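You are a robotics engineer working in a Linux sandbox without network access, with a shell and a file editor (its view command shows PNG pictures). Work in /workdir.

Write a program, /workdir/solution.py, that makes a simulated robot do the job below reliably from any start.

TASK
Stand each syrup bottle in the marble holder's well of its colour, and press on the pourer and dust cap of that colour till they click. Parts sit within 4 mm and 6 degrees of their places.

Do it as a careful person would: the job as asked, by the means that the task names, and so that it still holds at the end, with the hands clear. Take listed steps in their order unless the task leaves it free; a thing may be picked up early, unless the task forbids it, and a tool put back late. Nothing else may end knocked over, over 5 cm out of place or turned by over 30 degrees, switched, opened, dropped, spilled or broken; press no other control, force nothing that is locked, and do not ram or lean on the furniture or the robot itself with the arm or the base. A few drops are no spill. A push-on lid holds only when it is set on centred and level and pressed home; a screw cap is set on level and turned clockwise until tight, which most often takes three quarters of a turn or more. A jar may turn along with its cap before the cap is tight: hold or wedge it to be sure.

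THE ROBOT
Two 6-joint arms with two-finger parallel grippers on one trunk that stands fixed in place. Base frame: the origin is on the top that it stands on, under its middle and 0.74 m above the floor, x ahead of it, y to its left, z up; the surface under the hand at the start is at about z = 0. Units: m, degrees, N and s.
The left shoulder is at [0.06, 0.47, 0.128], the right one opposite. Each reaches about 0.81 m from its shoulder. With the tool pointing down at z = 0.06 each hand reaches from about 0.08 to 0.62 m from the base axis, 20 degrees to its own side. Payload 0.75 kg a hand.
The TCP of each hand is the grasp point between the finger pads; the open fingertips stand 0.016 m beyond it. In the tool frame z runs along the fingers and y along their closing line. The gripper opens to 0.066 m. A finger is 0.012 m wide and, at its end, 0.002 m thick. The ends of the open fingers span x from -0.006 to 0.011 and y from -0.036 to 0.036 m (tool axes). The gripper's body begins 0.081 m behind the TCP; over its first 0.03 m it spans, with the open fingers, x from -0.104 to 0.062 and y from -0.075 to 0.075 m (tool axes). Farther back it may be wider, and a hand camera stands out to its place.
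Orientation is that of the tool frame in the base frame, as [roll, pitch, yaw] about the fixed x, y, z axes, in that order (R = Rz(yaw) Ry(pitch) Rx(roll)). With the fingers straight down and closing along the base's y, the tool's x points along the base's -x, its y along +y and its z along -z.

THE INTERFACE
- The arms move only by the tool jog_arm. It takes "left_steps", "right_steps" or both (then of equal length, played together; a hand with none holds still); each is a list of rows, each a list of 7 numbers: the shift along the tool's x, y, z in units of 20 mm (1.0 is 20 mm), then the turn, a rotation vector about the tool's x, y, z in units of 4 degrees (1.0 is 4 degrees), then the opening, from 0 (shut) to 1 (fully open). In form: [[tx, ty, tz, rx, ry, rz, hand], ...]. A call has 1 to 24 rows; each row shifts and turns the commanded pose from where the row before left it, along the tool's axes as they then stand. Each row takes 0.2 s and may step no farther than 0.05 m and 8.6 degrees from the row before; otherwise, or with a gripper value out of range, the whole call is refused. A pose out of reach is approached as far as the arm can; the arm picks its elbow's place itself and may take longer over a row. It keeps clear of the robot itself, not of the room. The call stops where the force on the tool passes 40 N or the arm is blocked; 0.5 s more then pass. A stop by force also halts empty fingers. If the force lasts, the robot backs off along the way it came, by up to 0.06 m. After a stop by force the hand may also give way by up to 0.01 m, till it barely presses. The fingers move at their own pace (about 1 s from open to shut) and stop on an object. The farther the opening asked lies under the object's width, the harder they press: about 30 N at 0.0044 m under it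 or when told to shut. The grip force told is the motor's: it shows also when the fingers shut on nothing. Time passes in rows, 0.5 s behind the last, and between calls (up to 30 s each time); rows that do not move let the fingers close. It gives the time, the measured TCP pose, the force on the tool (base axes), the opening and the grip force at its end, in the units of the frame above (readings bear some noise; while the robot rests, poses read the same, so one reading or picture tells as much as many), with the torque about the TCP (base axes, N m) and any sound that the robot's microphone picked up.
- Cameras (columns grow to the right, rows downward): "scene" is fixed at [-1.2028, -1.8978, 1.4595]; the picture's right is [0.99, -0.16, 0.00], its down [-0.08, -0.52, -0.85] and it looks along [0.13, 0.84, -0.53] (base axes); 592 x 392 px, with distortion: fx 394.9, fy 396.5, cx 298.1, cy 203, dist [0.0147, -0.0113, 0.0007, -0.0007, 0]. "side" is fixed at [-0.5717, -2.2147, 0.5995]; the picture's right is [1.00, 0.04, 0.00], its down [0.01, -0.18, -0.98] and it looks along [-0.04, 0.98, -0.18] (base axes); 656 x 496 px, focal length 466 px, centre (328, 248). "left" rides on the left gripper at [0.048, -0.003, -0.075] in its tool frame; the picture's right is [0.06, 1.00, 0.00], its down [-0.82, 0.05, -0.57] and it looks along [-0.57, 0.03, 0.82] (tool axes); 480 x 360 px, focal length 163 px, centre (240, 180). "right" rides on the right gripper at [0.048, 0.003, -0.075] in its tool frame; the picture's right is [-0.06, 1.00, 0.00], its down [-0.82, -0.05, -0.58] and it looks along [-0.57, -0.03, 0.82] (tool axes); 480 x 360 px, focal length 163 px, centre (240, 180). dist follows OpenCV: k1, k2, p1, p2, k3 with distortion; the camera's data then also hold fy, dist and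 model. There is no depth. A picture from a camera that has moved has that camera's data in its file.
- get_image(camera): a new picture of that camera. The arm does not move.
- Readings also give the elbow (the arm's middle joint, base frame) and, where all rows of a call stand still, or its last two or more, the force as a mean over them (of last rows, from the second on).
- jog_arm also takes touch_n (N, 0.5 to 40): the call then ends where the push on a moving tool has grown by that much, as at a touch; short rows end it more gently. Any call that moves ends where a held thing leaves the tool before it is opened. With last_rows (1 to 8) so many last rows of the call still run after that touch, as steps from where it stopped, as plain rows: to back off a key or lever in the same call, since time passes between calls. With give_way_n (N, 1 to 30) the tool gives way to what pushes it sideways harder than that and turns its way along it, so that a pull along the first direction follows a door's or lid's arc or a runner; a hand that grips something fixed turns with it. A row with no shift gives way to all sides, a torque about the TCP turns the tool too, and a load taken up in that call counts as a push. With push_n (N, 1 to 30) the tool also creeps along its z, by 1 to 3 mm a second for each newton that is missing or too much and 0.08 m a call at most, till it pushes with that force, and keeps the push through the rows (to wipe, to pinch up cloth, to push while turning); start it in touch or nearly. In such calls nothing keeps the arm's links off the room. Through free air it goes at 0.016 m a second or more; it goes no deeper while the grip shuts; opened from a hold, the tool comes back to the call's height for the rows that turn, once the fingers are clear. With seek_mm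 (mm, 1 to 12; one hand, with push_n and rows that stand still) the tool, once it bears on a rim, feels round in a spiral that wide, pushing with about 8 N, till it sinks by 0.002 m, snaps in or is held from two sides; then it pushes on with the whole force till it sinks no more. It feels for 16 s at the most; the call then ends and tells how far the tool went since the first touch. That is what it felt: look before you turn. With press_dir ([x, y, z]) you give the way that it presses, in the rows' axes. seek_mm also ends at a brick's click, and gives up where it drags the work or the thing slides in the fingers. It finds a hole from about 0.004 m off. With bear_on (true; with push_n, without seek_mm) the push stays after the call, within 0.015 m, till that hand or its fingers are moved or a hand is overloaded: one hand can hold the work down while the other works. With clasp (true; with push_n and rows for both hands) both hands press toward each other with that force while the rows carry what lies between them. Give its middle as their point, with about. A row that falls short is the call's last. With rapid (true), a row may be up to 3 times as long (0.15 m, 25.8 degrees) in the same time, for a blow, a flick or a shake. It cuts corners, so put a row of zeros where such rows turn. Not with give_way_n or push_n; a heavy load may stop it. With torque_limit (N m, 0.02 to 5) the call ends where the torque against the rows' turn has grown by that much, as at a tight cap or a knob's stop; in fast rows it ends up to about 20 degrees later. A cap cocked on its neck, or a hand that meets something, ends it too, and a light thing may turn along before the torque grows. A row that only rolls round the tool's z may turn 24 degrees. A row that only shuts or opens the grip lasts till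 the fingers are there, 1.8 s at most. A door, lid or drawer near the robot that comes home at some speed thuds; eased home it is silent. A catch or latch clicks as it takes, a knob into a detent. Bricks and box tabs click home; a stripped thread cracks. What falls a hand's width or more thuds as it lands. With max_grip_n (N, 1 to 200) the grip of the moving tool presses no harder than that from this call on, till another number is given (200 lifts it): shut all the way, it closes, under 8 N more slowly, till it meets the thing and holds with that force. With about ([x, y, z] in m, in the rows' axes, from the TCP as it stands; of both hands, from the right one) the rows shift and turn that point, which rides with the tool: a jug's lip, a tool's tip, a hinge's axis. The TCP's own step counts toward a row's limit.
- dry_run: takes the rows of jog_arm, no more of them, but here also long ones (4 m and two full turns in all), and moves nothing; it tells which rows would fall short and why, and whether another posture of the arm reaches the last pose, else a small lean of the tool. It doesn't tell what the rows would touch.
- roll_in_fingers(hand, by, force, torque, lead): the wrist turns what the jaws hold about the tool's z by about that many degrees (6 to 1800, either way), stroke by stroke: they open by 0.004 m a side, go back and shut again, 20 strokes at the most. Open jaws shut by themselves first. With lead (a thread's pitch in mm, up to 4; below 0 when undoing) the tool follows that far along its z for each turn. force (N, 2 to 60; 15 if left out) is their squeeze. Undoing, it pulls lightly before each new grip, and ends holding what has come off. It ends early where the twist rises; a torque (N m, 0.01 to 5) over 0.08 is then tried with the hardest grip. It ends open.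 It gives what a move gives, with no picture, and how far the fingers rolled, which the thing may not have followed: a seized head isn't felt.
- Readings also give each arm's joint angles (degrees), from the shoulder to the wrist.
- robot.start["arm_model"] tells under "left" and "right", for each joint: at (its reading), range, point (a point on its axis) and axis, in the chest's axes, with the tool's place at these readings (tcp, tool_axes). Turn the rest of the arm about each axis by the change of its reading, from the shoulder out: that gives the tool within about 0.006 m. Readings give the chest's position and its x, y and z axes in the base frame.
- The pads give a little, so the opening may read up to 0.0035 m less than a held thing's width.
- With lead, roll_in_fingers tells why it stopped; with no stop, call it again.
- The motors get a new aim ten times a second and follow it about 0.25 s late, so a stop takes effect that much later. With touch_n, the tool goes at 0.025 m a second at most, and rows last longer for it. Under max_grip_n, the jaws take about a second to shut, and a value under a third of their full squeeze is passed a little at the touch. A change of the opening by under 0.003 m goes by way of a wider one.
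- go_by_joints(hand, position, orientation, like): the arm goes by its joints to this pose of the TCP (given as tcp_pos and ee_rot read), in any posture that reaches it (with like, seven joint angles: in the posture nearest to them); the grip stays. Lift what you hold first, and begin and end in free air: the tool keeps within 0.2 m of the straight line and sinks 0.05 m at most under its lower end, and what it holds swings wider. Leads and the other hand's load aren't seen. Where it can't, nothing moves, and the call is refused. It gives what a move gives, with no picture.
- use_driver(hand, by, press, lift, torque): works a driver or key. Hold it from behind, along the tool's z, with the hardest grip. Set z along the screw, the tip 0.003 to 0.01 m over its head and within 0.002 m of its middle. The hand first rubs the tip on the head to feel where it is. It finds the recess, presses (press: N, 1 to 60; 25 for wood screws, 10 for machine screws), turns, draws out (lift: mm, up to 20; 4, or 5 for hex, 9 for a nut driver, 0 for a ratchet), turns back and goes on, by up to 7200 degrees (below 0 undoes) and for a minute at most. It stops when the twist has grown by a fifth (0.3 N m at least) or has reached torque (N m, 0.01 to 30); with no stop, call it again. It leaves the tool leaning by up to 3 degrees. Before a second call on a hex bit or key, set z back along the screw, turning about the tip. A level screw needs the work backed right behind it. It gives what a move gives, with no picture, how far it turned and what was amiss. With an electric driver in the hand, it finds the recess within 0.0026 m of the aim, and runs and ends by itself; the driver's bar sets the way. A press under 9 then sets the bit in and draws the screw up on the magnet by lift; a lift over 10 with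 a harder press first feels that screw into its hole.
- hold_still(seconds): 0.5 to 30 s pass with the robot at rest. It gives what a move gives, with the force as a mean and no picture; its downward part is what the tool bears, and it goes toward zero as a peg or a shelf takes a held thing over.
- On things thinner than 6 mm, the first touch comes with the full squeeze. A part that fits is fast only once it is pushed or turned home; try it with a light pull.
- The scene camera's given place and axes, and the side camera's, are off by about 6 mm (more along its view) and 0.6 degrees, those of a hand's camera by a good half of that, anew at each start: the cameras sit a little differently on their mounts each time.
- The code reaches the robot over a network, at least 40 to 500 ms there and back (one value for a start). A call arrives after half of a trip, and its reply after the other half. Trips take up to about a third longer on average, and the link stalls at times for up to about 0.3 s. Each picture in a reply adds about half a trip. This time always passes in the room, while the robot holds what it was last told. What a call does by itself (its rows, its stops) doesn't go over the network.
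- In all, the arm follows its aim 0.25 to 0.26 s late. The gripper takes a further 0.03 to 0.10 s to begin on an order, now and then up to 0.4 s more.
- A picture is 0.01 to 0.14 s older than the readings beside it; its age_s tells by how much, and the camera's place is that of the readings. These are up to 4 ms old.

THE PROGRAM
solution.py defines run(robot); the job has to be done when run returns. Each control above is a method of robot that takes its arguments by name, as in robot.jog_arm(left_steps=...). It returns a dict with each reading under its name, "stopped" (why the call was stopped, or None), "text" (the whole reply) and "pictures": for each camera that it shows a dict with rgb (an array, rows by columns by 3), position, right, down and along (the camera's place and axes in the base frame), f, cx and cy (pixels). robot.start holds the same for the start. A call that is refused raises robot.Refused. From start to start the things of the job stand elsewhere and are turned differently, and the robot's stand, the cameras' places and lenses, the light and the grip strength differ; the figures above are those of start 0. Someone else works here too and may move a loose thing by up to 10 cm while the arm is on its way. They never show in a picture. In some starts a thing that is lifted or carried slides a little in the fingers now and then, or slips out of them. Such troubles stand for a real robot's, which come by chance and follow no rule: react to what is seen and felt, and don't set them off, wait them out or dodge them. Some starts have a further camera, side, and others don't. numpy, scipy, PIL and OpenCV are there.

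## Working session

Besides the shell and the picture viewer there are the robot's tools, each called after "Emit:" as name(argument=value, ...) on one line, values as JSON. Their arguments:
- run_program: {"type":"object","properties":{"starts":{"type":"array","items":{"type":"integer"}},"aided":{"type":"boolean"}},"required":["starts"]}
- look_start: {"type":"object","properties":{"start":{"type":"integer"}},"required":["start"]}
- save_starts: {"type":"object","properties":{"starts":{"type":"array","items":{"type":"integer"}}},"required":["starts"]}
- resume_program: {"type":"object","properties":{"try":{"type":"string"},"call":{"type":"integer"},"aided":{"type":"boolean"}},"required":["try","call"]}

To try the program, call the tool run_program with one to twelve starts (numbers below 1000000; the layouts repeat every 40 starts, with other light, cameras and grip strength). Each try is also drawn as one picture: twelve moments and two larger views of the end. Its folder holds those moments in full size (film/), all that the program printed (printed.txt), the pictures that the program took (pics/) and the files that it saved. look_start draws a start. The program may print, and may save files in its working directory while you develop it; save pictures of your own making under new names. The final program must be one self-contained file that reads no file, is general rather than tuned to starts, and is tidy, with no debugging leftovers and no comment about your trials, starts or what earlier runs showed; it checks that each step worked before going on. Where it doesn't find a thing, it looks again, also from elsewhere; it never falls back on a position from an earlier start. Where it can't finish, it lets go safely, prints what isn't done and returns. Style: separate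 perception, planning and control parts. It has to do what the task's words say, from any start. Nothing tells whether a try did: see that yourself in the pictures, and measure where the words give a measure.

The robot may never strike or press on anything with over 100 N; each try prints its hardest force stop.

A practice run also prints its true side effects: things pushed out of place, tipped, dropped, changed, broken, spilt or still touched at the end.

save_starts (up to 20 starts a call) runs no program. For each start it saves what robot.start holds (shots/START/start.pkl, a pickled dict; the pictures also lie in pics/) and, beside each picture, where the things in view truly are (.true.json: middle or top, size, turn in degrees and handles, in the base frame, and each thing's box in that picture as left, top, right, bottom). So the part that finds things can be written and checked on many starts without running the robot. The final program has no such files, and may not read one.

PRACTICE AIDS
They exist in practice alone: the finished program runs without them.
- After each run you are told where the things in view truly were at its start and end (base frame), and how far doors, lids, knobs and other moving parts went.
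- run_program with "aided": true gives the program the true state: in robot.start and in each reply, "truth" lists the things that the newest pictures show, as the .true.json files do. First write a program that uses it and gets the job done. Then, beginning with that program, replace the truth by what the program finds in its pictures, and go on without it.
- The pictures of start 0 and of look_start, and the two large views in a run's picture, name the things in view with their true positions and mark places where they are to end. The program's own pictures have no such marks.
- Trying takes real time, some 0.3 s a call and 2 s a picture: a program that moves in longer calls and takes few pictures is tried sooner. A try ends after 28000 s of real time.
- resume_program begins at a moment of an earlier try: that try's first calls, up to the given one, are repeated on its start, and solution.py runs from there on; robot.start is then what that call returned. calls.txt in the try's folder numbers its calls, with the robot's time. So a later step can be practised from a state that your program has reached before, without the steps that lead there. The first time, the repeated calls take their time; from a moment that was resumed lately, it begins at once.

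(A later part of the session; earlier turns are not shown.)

```bash
cd /workdir && wc -l src/*.py dev/*.py && cat src/a_geometry.py src/b_vision.py
```

```text
   244 src/a_geometry.py
   435 src/b_vision.py
   143 src/c_parts.py
   220 src/d_scene.py
   336 src/e_plan.py
   175 src/f_control.py
   304 src/g_job.py
  1857 dev/_all.py
    15 dev/cal1.py
    34 dev/cal2.py
    31 dev/chroma.py
    13 dev/cols.py
    10 dev/core.py
    10 dev/ctx.py
    16 dev/det.py
    21 dev/dims.py
    55 dev/dims2.py
    21 dev/dims3.py
    37 dev/e1.py
    21 dev/e2.py
    26 dev/e3.py
    16 dev/e4.py
    19 dev/e5.py
    10 dev/e6.py
    31 dev/e7.py
    44 dev/ex2lib.py
    36 dev/ex3lib.py
    42 dev/explib.py
    70 dev/fing.py
    22 dev/held.py
    74 dev/hfit.py
    13 dev/hue.py
    20 dev/kin.py
    26 dev/kp.py
    24 dev/lag.py
    21 dev/lay.py
    14 dev/layouts.py
    27 dev/lg.py
    24 dev/maps.py
    19 dev/ov.py
    12 dev/ovl.py
    43 dev/pl.py
    10 dev/resnap.py
     2 dev/rig3c.py
    29 dev/rs.py
     7 dev/sh.py
    34 dev/shp.py
     4 dev/sub.py
    23 dev/sv.py
    20 dev/t1.py
     7 dev/t2.py
     7 dev/t3.py
     6 dev/t4.py
    21 dev/top.py
    92 dev/tracing.py
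    20 dev/util.py
  4913 total
"""Stand four syrup bottles in their wells, then press on their pourers and dust caps.

The file has five parts: geometry, perception, planning, control and the job itself.
Lengths are in metres, angles in radians, and poses are 4 x 4 matrices.
"""
import itertools
from dataclasses import dataclass, field
from functools import cached_property

import cv2
import numpy as np
from scipy.ndimage import gaussian_filter1d
from scipy.spatial import cKDTree
from scipy.spatial.transform import Rotation

# ======================================================================================
# GEOMETRY: frames, the arms' kinematics and the shapes of the things
# ======================================================================================

DEG = np.pi / 180
UP = np.array([0.0, 0.0, 1.0])
SIDES = ("left", "right")
COLOURS = ("red", "yellow", "green", "purple")
FULL_OPENING = 0.066


def other_side(side):
    return SIDES[1 - SIDES.index(side)]


def unit(v):
    v = np.asarray(v, float)
    return v / np.maximum(np.linalg.norm(v, axis=-1, keepdims=True), 1e-12)


def norm(v):
    return np.linalg.norm(v, axis=-1)


def wrap(angle):
    return (angle + np.pi) % (2 * np.pi) - np.pi


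def turn(axis, angle):
    """Rotation matrices about the x (0), y (1) or z (2) axis, for any array of angles."""
    angle = np.asarray(angle, float)
    i, j = (axis + 1) % 3, (axis + 2) % 3
    r = np.zeros(angle.shape + (3, 3))
    r[..., axis, axis] = 1
    r[..., i, i] = r[..., j, j] = np.cos(angle)
    r[..., j, i] = np.sin(angle)
    r[..., i, j] = -np.sin(angle)
    return r


def rotation(vector):
    return cv2.Rodrigues(np.asarray(vector, float))[0]


def rotation_vector(matrix):
    return Rotation.from_matrix(matrix).as_rotvec()


def pose(position, matrix=np.eye(3)):
    position, matrix = np.asarray(position, float), np.asarray(matrix, float)
    t = np.zeros(np.broadcast_shapes(position.shape[:-1], matrix.shape[:-2]) + (4, 4))
    t[..., :3, :3], t[..., :3, 3], t[..., 3, 3] = matrix, position, 1
    return t


def inverse(t):
    return pose(-t[:3, :3].T @ t[:3, 3], t[:3, :3].T)


def carry(t, points):
    """Points given in the frame t, expressed in the frame that t is given in."""
    return np.asarray(points) @ np.swapaxes(t[..., :3, :3], -1, -2) + t[..., None, :3, 3].reshape(
        t.shape[:-2] + (1,) * (np.ndim(points) - 1) + (3,))


def shifted(t, shift):
    return pose(t[..., :3, 3] + shift, t[..., :3, :3])


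def nudged(t, step):
    """The pose moved by a six-vector: a shift, then a turn about its own origin."""
    return pose(t[:3, 3] + step[:3], rotation(step[3:6]) @ t[:3, :3])


def difference(t, origin):
    """The six-vector that nudges `origin` to `t`."""
    return np.r_[t[:3, 3] - origin[:3, 3], rotation_vector(t[:3, :3] @ origin[:3, :3].T)]


def square_up(matrix):
    u, _, vt = np.linalg.svd(matrix)
    return u @ vt


def along_axis(axis):
    """A rotation whose z is the given axis."""
    axis = unit(axis)
    swing = np.cross(UP, axis)
    return rotation(unit(swing) * np.arctan2(norm(swing), axis[2]))


def lean(t):
    """The angle of a pose's z from the vertical."""
    return np.arccos(np.clip(t[2, 2], -1, 1))


class Kinematics:
    """One arm: waist, shoulder, elbow, forearm roll, wrist pitch and wrist roll."""

    def __init__(self, model, chest):
        point = np.array(model["point"])[[1, 3, 5]] + chest
        tcp = np.array(model["tcp"]) + chest
        self.shoulder = point[0]
        self.upper, self.fore, self.hand = norm(np.diff(np.vstack([point, tcp]), axis=0))
        upper = point[1] - point[0]
        heading = np.cross(model["axis"][1], UP)
        self.crank = np.arctan2(upper @ heading, upper[2]) - model["at"][1] * DEG
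        self.limits = np.array(model["range"])[[0, 1, 3, 4, 5, 6]] * DEG

    def links(self, q):
        """The elbow, the wrist, the forearm's rotation and the tool's pose."""
        waist = turn(2, q[..., 0])
        upper = waist @ turn(1, q[..., 1] + self.crank)
        fore = waist @ turn(1, q[..., 1] + q[..., 2])
        tool = fore @ turn(2, q[..., 3]) @ turn(1, q[..., 4]) @ turn(2, q[..., 5])
        elbow = self.shoulder + self.upper * upper[..., 2]
        wrist = elbow + self.fore * fore[..., 2]
        return elbow, wrist, fore, pose(wrist + self.hand * tool[..., 2], tool)

    def tool(self, q):
        return self.links(np.asarray(q))[3]

    def jacobian(self, q):
        here = self.tool(q)
        return np.array([difference(t, here) for t in self.tool(q + 1e-5 * np.eye(6))]).T / 1e-5

    def joints(self, t):
        """Joint angles for tool poses, with the elbow up; NaN where the arm is too short."""
        x, y, z = np.moveaxis(t[..., :3, 3] - self.hand * t[..., :3, 2] - self.shoulder, -1, 0)
        out = np.hypot(x, y)
        cosine = (out ** 2 + z ** 2 - self.upper ** 2 - self.fore ** 2) / (2 * self.upper * self.fore)
        bend = np.arccos(np.where(abs(cosine) < 1, cosine, np.nan))
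        raised = np.arctan2(out, z) - np.arctan2(self.fore * np.sin(bend),
                                                 self.upper + self.fore * np.cos(bend))
        waist = np.arctan2(y, x)
        m = np.swapaxes(turn(2, waist) @ turn(1, raised + bend), -1, -2) @ t[..., :3, :3]
        return np.stack([waist, raised - self.crank, bend + self.crank,
                         np.arctan2(m[..., 1, 2], m[..., 0, 2]), np.arccos(np.clip(m[..., 2, 2], -1, 1)),
                         np.arctan2(m[..., 2, 1], -m[..., 2, 0])], axis=-1)

    def slack(self, q):
        """How far joint angles are from a limit or a singular posture; negative when past it."""
        low = np.maximum(self.limits[:, 0] + 3 * DEG, np.array([-180, -180, 30, -160, 14, -180]) * DEG)
        high = np.minimum(self.limits[:, 1] - 3 * DEG, np.array([180, 180, 160, 160, 180, 180]) * DEG)
        out = self.upper * np.sin(q[..., 1] + self.crank) + self.fore * np.sin(q[..., 1] + q[..., 2])
        slack = np.minimum(np.minimum(q - low, high - q).min(axis=-1), (out - 0.11) / self.fore)
        return np.nan_to_num(slack, nan=-1.0)


HOLDER_SIZE = np.array([0.320, 0.100, 0.042])
WELL_PITCH, WELL_OFFSET, WELL_RADIUS, WELL_DEPTH = 0.076, 0.011, 0.0253, 0.028
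LABEL_OFFSET, LABEL_SIZE = -0.034, (0.0645, 0.0206)
STAND_SIZE = np.array([0.235, 0.120, 0.026])
LEAFLET_SIZE, LEAFLET_SETBACK = np.array([0.420, 0.193, 0.265]), 0.135


def well_middle(colour):
    return np.array([(COLOURS.index(colour) - 1.5) * WELL_PITCH, WELL_OFFSET, HOLDER_SIZE[2]])


def label_middle(colour):
    return well_middle(colour) + [0, LABEL_OFFSET - WELL_OFFSET, 0]


def corners(size):
    """The corners of a box that stands on z = 0."""
    return np.array(list(itertools.product((-0.5, 0.5), (-0.5, 0.5), (0, 1)))) * size


def rings(profile, count=16):
    """Points round a profile of (height, radius) pairs."""
    height, radius = np.asarray(profile, float).T
    angle = np.arange(count) * 2 * np.pi / count
    return np.stack([np.outer(radius, np.cos(angle)), np.outer(radius, np.sin(angle)),
                     np.outer(height, np.ones(count))], axis=-1).reshape(-1, 3)


@dataclass(frozen=True)
class Shape:
    """A solid of revolution that stands on z = 0, as convex profiles of (height, radius) pairs."""
    name: str
    solids: tuple
    tinted: tuple      # the profiles that bear the part's colour
    hold: float        # the height at which it is gripped
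    width: float       # the opening that the gripper then reads
    weight: float      # in newtons
    seat: float        # the height of its foot, when home, over the foot of the thing that takes it
    travel: float      # how far it slides in on its way home

    @property
    def height(self):
        return self.solids[-1][-1][0]

    @property
    def radius(self):
        return max(r for solid in self.solids for _, r in solid)

    @property
    def heart(self):
        """The middle of the coloured piece."""
        return UP * (self.tinted[0][0][0] + self.tinted[0][-1][0]) / 2


CORK = ((0.0, 0.006), (0.0157, 0.0075))
COLLAR = ((0.0157, 0.0131), (0.028, 0.0131), (0.031, 0.0083))
BOSS = ((0.031, 0.0068), (0.040, 0.0068))
SPOUT = ((0.040, 0.0037), (0.062, 0.0027))
THIMBLE = ((0.0, 0.0077), (0.0245, 0.0077), (0.027, 0.0053))
BODY = ((0.0, 0.024), (0.085, 0.024), (0.104, 0.012))
NECK = ((0.104, 0.012), (0.125, 0.012))
SYRUP = ((0.008, 0.021), (0.036, 0.024), (0.076, 0.024), (0.083, 0.022))
BORE, BAND = 0.009, (0.039, 0.073)

BOTTLE = Shape("bottle", (BODY, NECK), (SYRUP,), 0.115, 0.0245, 1.7, HOLDER_SIZE[2] - WELL_DEPTH, WELL_DEPTH)
POURER = Shape("pourer", (CORK, COLLAR, BOSS, SPOUT), (COLLAR, BOSS), 0.0232, 0.0253, 0.1, 0.109, 0.016)
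CAP = Shape("dust cap", (THIMBLE,), (THIMBLE,), 0.016, 0.0139, 0.0, 0.040, 0.022)
SHAPES = (BOTTLE, POURER, CAP)


@dataclass(eq=False)
class Part:
    shape: Shape
    colour: str
    base: "Part" = None      # the part that it goes on
    pose: np.ndarray = None  # None while it is in a hand or not found
    done: bool = False

    def __str__(self):
        return f"{self.colour} {self.shape.name}"


# ======================================================================================
# PERCEPTION: pictures, outlines and their fit to the edges in a picture
# ======================================================================================

WOOD_CHROMA = np.array([0.35, -0.47])
BRIGHTNESS = np.array([0.3, 0.5, 0.2])
BLUENESS = np.array([-0.4, 0.0, 1.0])
TINT = {"red": np.array([0.75, -0.9, 0.15]), "yellow": np.array([0.0, 0.6, -0.95]),
        "green": np.array([-0.7, 0.95, -0.2]), "purple": np.array([0.1, -0.85, 0.9])}
HUE = {"red": np.array([0.8, -1.0, -0.05]), "yellow": np.array([0.3, 0.65, -1.6]),
       "green": np.array([-0.55, 0.95, -0.25]), "purple": np.array([0.25, -1.05, 1.05])}
HUE_RANGE = (0.15, 0.33)  # a colour's direction times HUE: below this it lacks the hue, above this it has it
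LABEL_EDGE = {"red": np.array([0.2, -0.6, -0.4]), "yellow": np.array([0.35, 0.25, -1.0]),
              "green": np.array([-1.0, 0.3, -0.1]), "purple": np.array([-0.2, -0.9, 0.3])}

# One finger's hull and its two sharp edges; y counts outward from the gripping face.
FINGER_HULLS = (
    np.array([[0.009, 0.0, 0.016], [-0.002, 0.0, 0.016], [0.009, 0.001, 0.016], [0.020, 0.002, -0.038],
              [-0.021, 0.004, -0.048], [0.020, 0.022, -0.038], [-0.021, 0.022, -0.048]]),
    np.array([[x, y, z] for y in (0.004, 0.026)
              for x, z in ((0.021, -0.036), (0.029, -0.052), (0.027, -0.065), (-0.02, -0.05), (-0.02, -0.075))]))
FINGER_EDGES = np.array([[[0.00936, 0.00049, 0.016], [0.01797, 0.01719, -0.025]],
                         [[-0.00108, 0.00021, 0.016], [-0.01437, 0.00349, -0.025]]])


class Picture:
    """A hand camera's picture, with the joint readings and the opening that it was taken at."""

    def __init__(self, data, side, joints, opening, rig):
        self.rgb = np.asarray(data["rgb"])
        self.focal = data["f"]
        self.centre = np.array([data["cx"], data["cy"]]) - 0.5
        self.side, self.joints, self.opening, self.rig = side, joints, opening, rig
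        self.held = None  # the shape in the hand and its pose in the tool frame

    @staticmethod
    def brightest(pictures):
        """A blend of one camera's pictures in which only what rides with the camera stays dark."""
        first = pictures[0]
        rgb = np.percentile([picture.rgb for picture in pictures], 85, axis=0).astype(np.uint8)
        data = {"rgb": rgb, "f": first.focal, "cx": first.centre[0] + 0.5, "cy": first.centre[1] + 0.5}
        return Picture(data, first.side, first.joints, first.opening, first.rig)

    @property
    def tool(self):
        return self.rig.tool(self.side, self.joints)

    @property
    def camera(self):
        return self.tool @ self.rig.mount(self.side)

    def pixels(self, seen):
        """Pixels of points that are given in the camera's frame."""
        return self.focal * seen[..., :2] / np.maximum(seen[..., 2:], 1e-3) + self.centre

    def project(self, points):
        return self.pixels(carry(inverse(self.camera), points))

    def on_plane(self, pixels, height):
        """Where the rays through pixels meet a level plane."""
        camera = self.camera
        flat = (np.asarray(pixels, float) - self.centre) / self.focal
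        ray = np.concatenate([flat, np.ones_like(flat[..., :1])], axis=-1) @ camera[:3, :3].T
        return camera[:3, 3] + ray * (height - camera[2, 3]) / np.minimum(ray[..., 2:], -1e-3)

    @staticmethod
    def sample(image, pixels, outside=0, blend=cv2.INTER_NEAREST):
        grid = np.clip(np.asarray(pixels, np.float32), -1e4, 1e4)
        flat = grid if grid.ndim == 3 else grid.reshape(-1, 1, 2)
        if flat.size == 0:
            return np.zeros(grid.shape[:-1] + image.shape[2:], image.dtype)
        values = cv2.remap(image, flat, None, blend, borderValue=(outside,) * 3)
        return values.reshape(grid.shape[:-1] + image.shape[2:])

    def paint(self, mask, seen, value=1):
        """Fill in the convex outline of points that are given in the camera's frame."""
        seen = seen[seen[:, 2] > 0.004]
        if len(seen) > 2:
            corners = np.round(np.clip(self.pixels(seen), -4000, 4000) * 16).astype(np.int32)
            cv2.fillConvexPoly(mask, cv2.convexHull(corners), value, shift=4)

    def blank(self):
        return np.zeros(self.rgb.shape[:2], np.uint8)

    def fingers(self):
        """A mask of what the fingers hide."""
        mask, to_camera = self.blank(), inverse(self.rig.mount(self.side))
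        for hull, way in itertools.product(FINGER_HULLS, (-1, 1)):
            self.paint(mask, carry(to_camera, (hull + [0, self.opening / 2, 0]) * [1, way, 1]))
        return mask

    def hand(self):
        """A mask of what the fingers and the thing in them hide."""
        mask = self.fingers()
        if self.held:
            shape, grip = self.held
< truncated lines 401-437 >
...     largest = sorted(range(1, count), key=lambda i: -stats[i, cv2.CC_STAT_AREA])[:12]
        return [np.argwhere(labels == i)[:, ::-1] for i in largest if stats[i, cv2.CC_STAT_AREA] >= least]


CLASS = {name: i + 1 for i, name in enumerate(COLOURS + ("wood", "white", "dark"))}


FALLING, TINTED, PLAIN = range(3)


@dataclass
class Edge:
    """What an edge looks like, and the group of edges that it shares its bias with.

    At a FALLING edge the `channel` mix of red, green and blue falls going outward; a TINTED
    edge is any change with that hue on its inside; a PLAIN edge is any change at all.
    """
    channel: np.ndarray
    group: int = 0
    kind: int = FALLING


@dataclass
class Outline:
    """Points on a thing's edges."""
    points: np.ndarray
    tangent: np.ndarray
    outward: np.ndarray
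    channel: np.ndarray
    group: np.ndarray
    kind: np.ndarray

    @staticmethod
    def of(points, tangent, outward, edge):
        shape = np.shape(points)
        return Outline(*(np.broadcast_to(v, shape) for v in (points, tangent, outward, edge.channel)),
                       np.full(shape[0], edge.group), np.full(shape[0], edge.kind))

    @staticmethod
    def line(start, end, outward, count, edge):
        share = (np.arange(count)[:, None] + 0.5) / count
        start, end = np.asarray(start, float), np.asarray(end, float)
        return Outline.of(start + share * (end - start), unit(end - start), outward, edge)

    @staticmethod
    def circle(centre, radius, count, edge):
        angle = np.arange(count) * 2 * np.pi / count
        outward = np.stack([np.cos(angle), np.sin(angle), 0 * angle], axis=1)
        return Outline.of(centre + radius * outward, np.cross(UP, outward), outward, edge)

    @staticmethod
    def join(parts):
        return Outline(*(np.concatenate(column) for column in zip(*(vars(p).values() for p in parts))))

    def where(self, keep):
        return Outline(*(column[keep] for column in vars(self).values()))


@dataclass
class Fit:
    pose: np.ndarray
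    information: np.ndarray
    matched: int
    expected: int

    @property
    def quality(self):
        return self.matched / max(self.expected, 1)


EDGE_NOISE = 0.6
EDGE_BIAS = np.array([0.15] * 3 + [0.5] * 4)  # how far blur may push each group of edges outward
EDGE_GROUPS = len(EDGE_BIAS)


def edge_strength(strip, outline):
    """How much each step along each normal looks like the outline's edge; a step is a quarter pixel."""
    slope = -4 * gaussian_filter1d(strip, 2.5, axis=1, order=1)
    fall = (slope * outline.channel[:, None]).sum(axis=2)
    change = norm(slope) / np.sqrt(gaussian_filter1d(norm(strip), 4, axis=1) / 100 + 0.05)
    hue = gaussian_filter1d((unit(strip + 4) * outline.channel[:, None]).sum(axis=2), 3, axis=1)
    tinted = np.pad(np.clip((hue - HUE_RANGE[0]) / np.ptp(HUE_RANGE), 0, 1), ((0, 0), (7, 7)), mode="edge")
    border = gaussian_filter1d(tinted[:, :-14] * (1 - 0.75 * tinted[:, 14:]), 2, axis=1)
    kind = outline.kind[:, None]
    return np.where(kind == FALLING, fall, change), np.select([kind == TINTED, kind == PLAIN], [border, 0.5], 1.0)


def find_edges(picture, pixels, normal, outline, reach):
    """How far along each normal the nearest clear edge lies, and whether there is one."""
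    steps = np.arange(-reach - 3, reach + 3.01, 0.25)
    strip = picture.sample(picture.floats, pixels[:, None] + steps[None, :, None] * normal[:, None], blend=cv2.INTER_LINEAR)
    level, trust = edge_strength(strip, outline)
    peak = np.zeros_like(level)
    peak[:, 12:-12] = (level * trust)[:, 12:-12] * (level[:, 12:-12] >= np.maximum(level[:, 11:-13], level[:, 13:-11]))
    best = np.clip((peak * np.exp(-0.5 * (steps / reach) ** 2)).argmax(axis=1), 1, len(steps) - 2)
    row = np.arange(len(best))
    before, top, after = level[row, best - 1], level[row, best], level[row, best + 1]
    fine = np.clip(0.5 * (before - after) / np.minimum(before - 2 * top + after, -1e-6), -1, 1)
    return steps[best] + 0.25 * fine, peak[row, best] > 2.2


def edge_equations(picture, camera, hidden, outline, at, reach):
    """For each visible point of an outline: its miss in pixels and how a nudge changes that."""
    relative = inverse(camera) @ at
    seen = carry(relative, outline.points)
    pixels = picture.pixels(seen)
    visible = (seen[:, 2] > 0.01) & (picture.sample(hidden, pixels, outside=1) == 0)
    outline, seen, pixels = outline.where(visible), seen[visible], pixels[visible]
    plane = np.cross(seen, outline.tangent @ relative[:3, :3].T)
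    plane *= np.sign((plane * (outline.outward @ relative[:3, :3].T)).sum(axis=1))[:, None]
    plane /= np.maximum(norm(plane[:, :2]), 1e-12)[:, None]
    if not visible.any():
        return np.zeros((0, 6 + EDGE_GROUPS)), np.zeros(0), 0
    miss, found = find_edges(picture, pixels, plane[:, :2], outline, reach)
    slope = (plane * picture.focal / seen[:, 2:]) @ camera[:3, :3].T
    rows = np.hstack([slope, np.cross(outline.points @ at[:3, :3].T, slope), np.eye(EDGE_GROUPS)[outline.group]])
    return rows[found], miss[found], int(visible.sum())


def fit_outline(views, outline_of, guess, spread, reaches=(5, 3, 2, 1.5), start=None):
    """Fit a thing's pose to its edges in views, each a picture, its camera's pose and a mask.

    `outline_of` gives the outline as seen from a point in the thing's frame; `spread` holds
    the standard deviations, or the covariance, of the six-vector by which `guess` may be off.
    """
    spread = np.asarray(spread, float)
    covariance = spread if spread.ndim == 2 else np.diag(spread ** 2)
    prior = np.diag(np.r_[np.zeros(6), EDGE_BIAS ** -2])
    prior[:6, :6] = np.linalg.inv(covariance)
    edge = np.ones((9, 9), np.uint8)
    views = [(picture, camera, cv2.dilate(np.pad(hidden[1:-1, 1:-1], 1, constant_values=1), edge[:5, :5]))
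             for picture, camera, hidden in views]
    at = guess if start is None else start
    for reach in reaches:
        parts = [edge_equations(picture, camera, hidden, outline_of(carry(inverse(at), camera[:3, 3])), at, reach)
                 for picture, camera, hidden in views]
        rows, miss = np.vstack([p[0] for p in parts]), np.concatenate([p[1] for p in parts])
        offset, step = np.r_[difference(at, guess), np.zeros(EDGE_GROUPS)], np.zeros(6 + EDGE_GROUPS)
        for scale in reach * np.array([1.0, 0.5, 0.3, 0.25, 0.25]):
            weight = 1 / (1 + ((miss - rows @ step) / scale) ** 2) / EDGE_NOISE ** 2
            data = rows.T * weight @ rows
            step = np.linalg.solve(data + prior, rows.T * weight @ miss - prior @ offset)
        at = nudged(at, step)
    bias = np.linalg.inv(data[6:, 6:] + prior[6:, 6:])
    return Fit(at, data[:6, :6] - data[:6, 6:] @ bias @ data[6:, :6],
               int((abs(miss - rows @ step) < 0.7).sum()), sum(p[2] for p in parts))


# ---- the holder, which also serves as the target that the arms are calibrated on ----

def rectangle(middle, size, counts, edge):
    x, y = np.diag([size[0], size[1], 0])[:2] / 2
    return [Outline.line(middle + way * across - 0.85 * run, middle + way * across + 0.85 * run,
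                         way * unit(across), count, edge)
            for run, across, count in ((x, y, counts[0]), (y, x, counts[1])) for way in (-1, 1)]


HOLDER_OUTLINE = Outline.join(
    rectangle(UP * HOLDER_SIZE[2], HOLDER_SIZE, (40, 14), Edge(BLUENESS))
    + [Outline.circle(well_middle(c), WELL_RADIUS, 24, Edge(-BRIGHTNESS, 1)) for c in COLOURS]
    + [side for c in COLOURS for side in rectangle(label_middle(c), LABEL_SIZE, (10, 4), Edge(LABEL_EDGE[c], 2))])


def holder_guesses(picture):
    """Poses of the holder at which a row of coloured patches would be its labels."""
    spots = {}
    for colour in COLOURS:
        spots[colour] = []
        for pixels in picture.blobs(colour, 12):
            (x, y), size, _ = cv2.minAreaRect(picture.on_plane(pixels, HOLDER_SIZE[2])[:, :2].astype(np.float32))
            if 0.045 < max(size) < 0.09 and 0.009 < min(size) < 0.05:
                spots[colour].append(np.array([x, y]))
    guesses = []
    for first, second in itertools.combinations(COLOURS, 2):
        span = label_middle(second)[0] - label_middle(first)[0]
        for a, b in itertools.product(spots[first], spots[second]):
            if abs(norm(b - a) / span - 1) < 0.2:
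                heading = turn(2, np.arctan2(*(b - a)[::-1]))
                middle = (label_middle(first) + label_middle(second)) / 2 * [1, 1, 0]
                at = pose(np.r_[(a + b) / 2, 0] - heading @ middle, heading)
                votes = sum(any(norm(carry(at, label_middle(c))[:2] - s) < 0.02 for s in spots[c]) for c in COLOURS)
                guesses.append((votes, span, at))
    return [g[2] for g in sorted(guesses, key=lambda g: (-g[0], -g[1]))[:3]]


def sight_holder(picture, guess=None, hidden=None):
    """The holder's fit in one picture, or None. Without a guess it is looked for anywhere."""
    views = [(picture, picture.camera, picture.fingers() if hidden is None else hidden)]
    spread = [0.02] * 3 + [5 * DEG] * 3
    tries = [(guess, (4, 3, 2, 1.5))] if guess is not None else [
        (g, (8, 6, 5, 4, 3, 2, 1.5)) for g in holder_guesses(picture)]
    for at, reaches in tries:
        fit = fit_outline(views, lambda eye: HOLDER_OUTLINE, at, spread, reaches)
        if fit.matched > 90 and fit.quality > 0.62 and lean(fit.pose) < 12 * DEG and abs(fit.pose[2, 3]) < 0.04:
            return fit
    return None


def sight_fingers(picture):
    """The fit of the tool frame to the fingers' edges, in the tool frame as modelled, or None."""
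    sides = []
    for way in (-1, 1):
        for (tip, root), outward, used in zip((FINGER_EDGES + [0, picture.opening / 2, 0]) * [1, way, 1],
                                              ([1, 0, 0], [0, -way, 0]), (0.75, 0.95)):
            sides.append(Outline.line(tip + 0.08 * (root - tip), tip + used * (root - tip), outward, 24, Edge(-BRIGHTNESS)))
    outline, mount = Outline.join(sides), picture.rig.mount(picture.side)
    level = cv2.GaussianBlur(np.minimum(picture.rgb.max(axis=2), 70).astype(np.float32), (0, 0), 2)
    shifts = 0.0015 * np.array(list(itertools.product(range(-7, 8), range(-6, 7), range(-9, 10))))
    contrast = sum(way * picture.sample(level, picture.pixels(carry(
        inverse(mount), shifts[:, None] + (outline.points + way * 0.0015 * outline.outward)[::3]))).sum(axis=1)
        for way in (-1, 1))
    fit = fit_outline([(picture, mount, picture.blank())], lambda eye: outline, np.eye(4),
                      [0.005] * 3 + [0.4 * DEG] * 3, (5, 3, 2, 1.5), start=pose(shifts[contrast.argmax()]))
    return fit if fit.quality > 0.8 else None


class Rig:
    """What the readings leave out: each arm's joint offsets, its base's shift, its camera's seat.

    These and the holder's pose are solved for together from sightings of holder and fingers.
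    """

    SPREAD = np.r_[np.array([0.7, 0.6, 0.6, 2.5, 2.5, 3.0]) * DEG, 0.008, 0.004, 0.003,
                   [0.004] * 3, [0.25 * DEG] * 3]
    JITTER = np.diag(np.r_[[0.0003] * 3, [0.06 * DEG] * 3] ** 2)

    def __init__(self, start):
        chest = np.array(start["chest position"])
        self.arms, self.seats, self.errors = {}, {}, {side: np.zeros(15) for side in SIDES}
        self.holders, self.sightings = [], []
        for side in SIDES:
            model = start["arm_model"][side]
            self.arms[side] = Kinematics(model, chest)
            tool = pose(np.array(model["tcp"]) + chest, square_up(np.array(model["tool_axes"]).T))
            self.seats[side] = inverse(tool) @ self.read_camera(start["pictures"][side])

    @staticmethod
    def read_camera(data):
        return pose(data["position"], square_up(np.array([data["right"], data["down"], data["along"]]).T))

    def picture(self, side, data, opening):
        joints = self.arms[side].joints(self.read_camera(data) @ inverse(self.seats[side]))
        return Picture(data, side, joints, opening, self)

    def tool(self, side, joints):
        """Where the tool truly is at these joint readings."""
        error = self.errors[side]
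        return shifted(self.arms[side].tool(joints + error[:6]), error[6:9])

    def joints(self, side, tool):
        """The joint readings at which the tool truly is at this pose."""
        error = self.errors[side]
        return self.arms[side].joints(shifted(tool, -error[6:9])) - error[:6]

    def mount(self, side):
        return nudged(self.seats[side], self.errors[side][9:])

    @property
    def holder(self):
        x, y, heading = self.holders[-1]
        return pose([x, y, 0], turn(2, heading))

    def place_holder(self, at):
        """Begin anew with the holder's pose; earlier sightings keep the pose that it had then."""
        self.holders.append(np.array([at[0, 3], at[1, 3], np.arctan2(at[1, 0], at[0, 0])]))

    def add(self, picture, fit, of_holder=True):
        camera = picture.camera if of_holder else self.mount(picture.side)
        axes = np.kron(np.eye(2), camera[:3, :3])
        covariance = axes.T @ np.linalg.inv(fit.information + 100 * np.eye(6)) @ axes + self.JITTER
        self.sightings.append((picture.side, picture.joints, len(self.holders) - 1 if of_holder else None,
                               inverse(camera) @ fit.pose, np.linalg.inv(np.linalg.cholesky(covariance))))

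    def misfit(self, sighting):
        side, joints, epoch, seen, whiten = sighting
        expected = inverse(self.mount(side))
        if epoch is not None:
            x, y, heading = self.holders[epoch]
            expected = expected @ inverse(self.tool(side, joints)) @ pose([x, y, 0], turn(2, heading))
        return whiten @ difference(expected, seen)

    def solve(self, rounds=4):
        blocks = [self.errors[side] for side in SIDES] + self.holders
        starts = np.cumsum([0] + [len(block) for block in blocks])
        stiffness = np.r_[self.SPREAD ** -2, self.SPREAD ** -2, np.zeros(3 * len(self.holders))]
        for number in range(rounds):
            matrix, pull = np.diag(stiffness + 1e-3), -stiffness * np.concatenate(blocks)
            for sighting in self.sightings:
                misfit, slope = self.misfit(sighting), np.zeros((6, starts[-1]))
                for index in [SIDES.index(sighting[0])] + ([] if sighting[2] is None else [2 + sighting[2]]):
                    for i in range(len(blocks[index])):
                        blocks[index][i] += 1e-6
                        slope[:, starts[index] + i] = (self.misfit(sighting) - misfit) / 1e-6
                        blocks[index][i] -= 1e-6
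                weight = 1 / (1 + misfit @ misfit / 25) if number or rounds == 1 else 1.0
                matrix += weight * slope.T @ slope
                pull -= weight * slope.T @ misfit
            step = np.linalg.solve(matrix, pull)
            for block, first in zip(blocks, starts):
                block += step[first:first + len(block)]
        self.covariance = np.linalg.inv(matrix)
```

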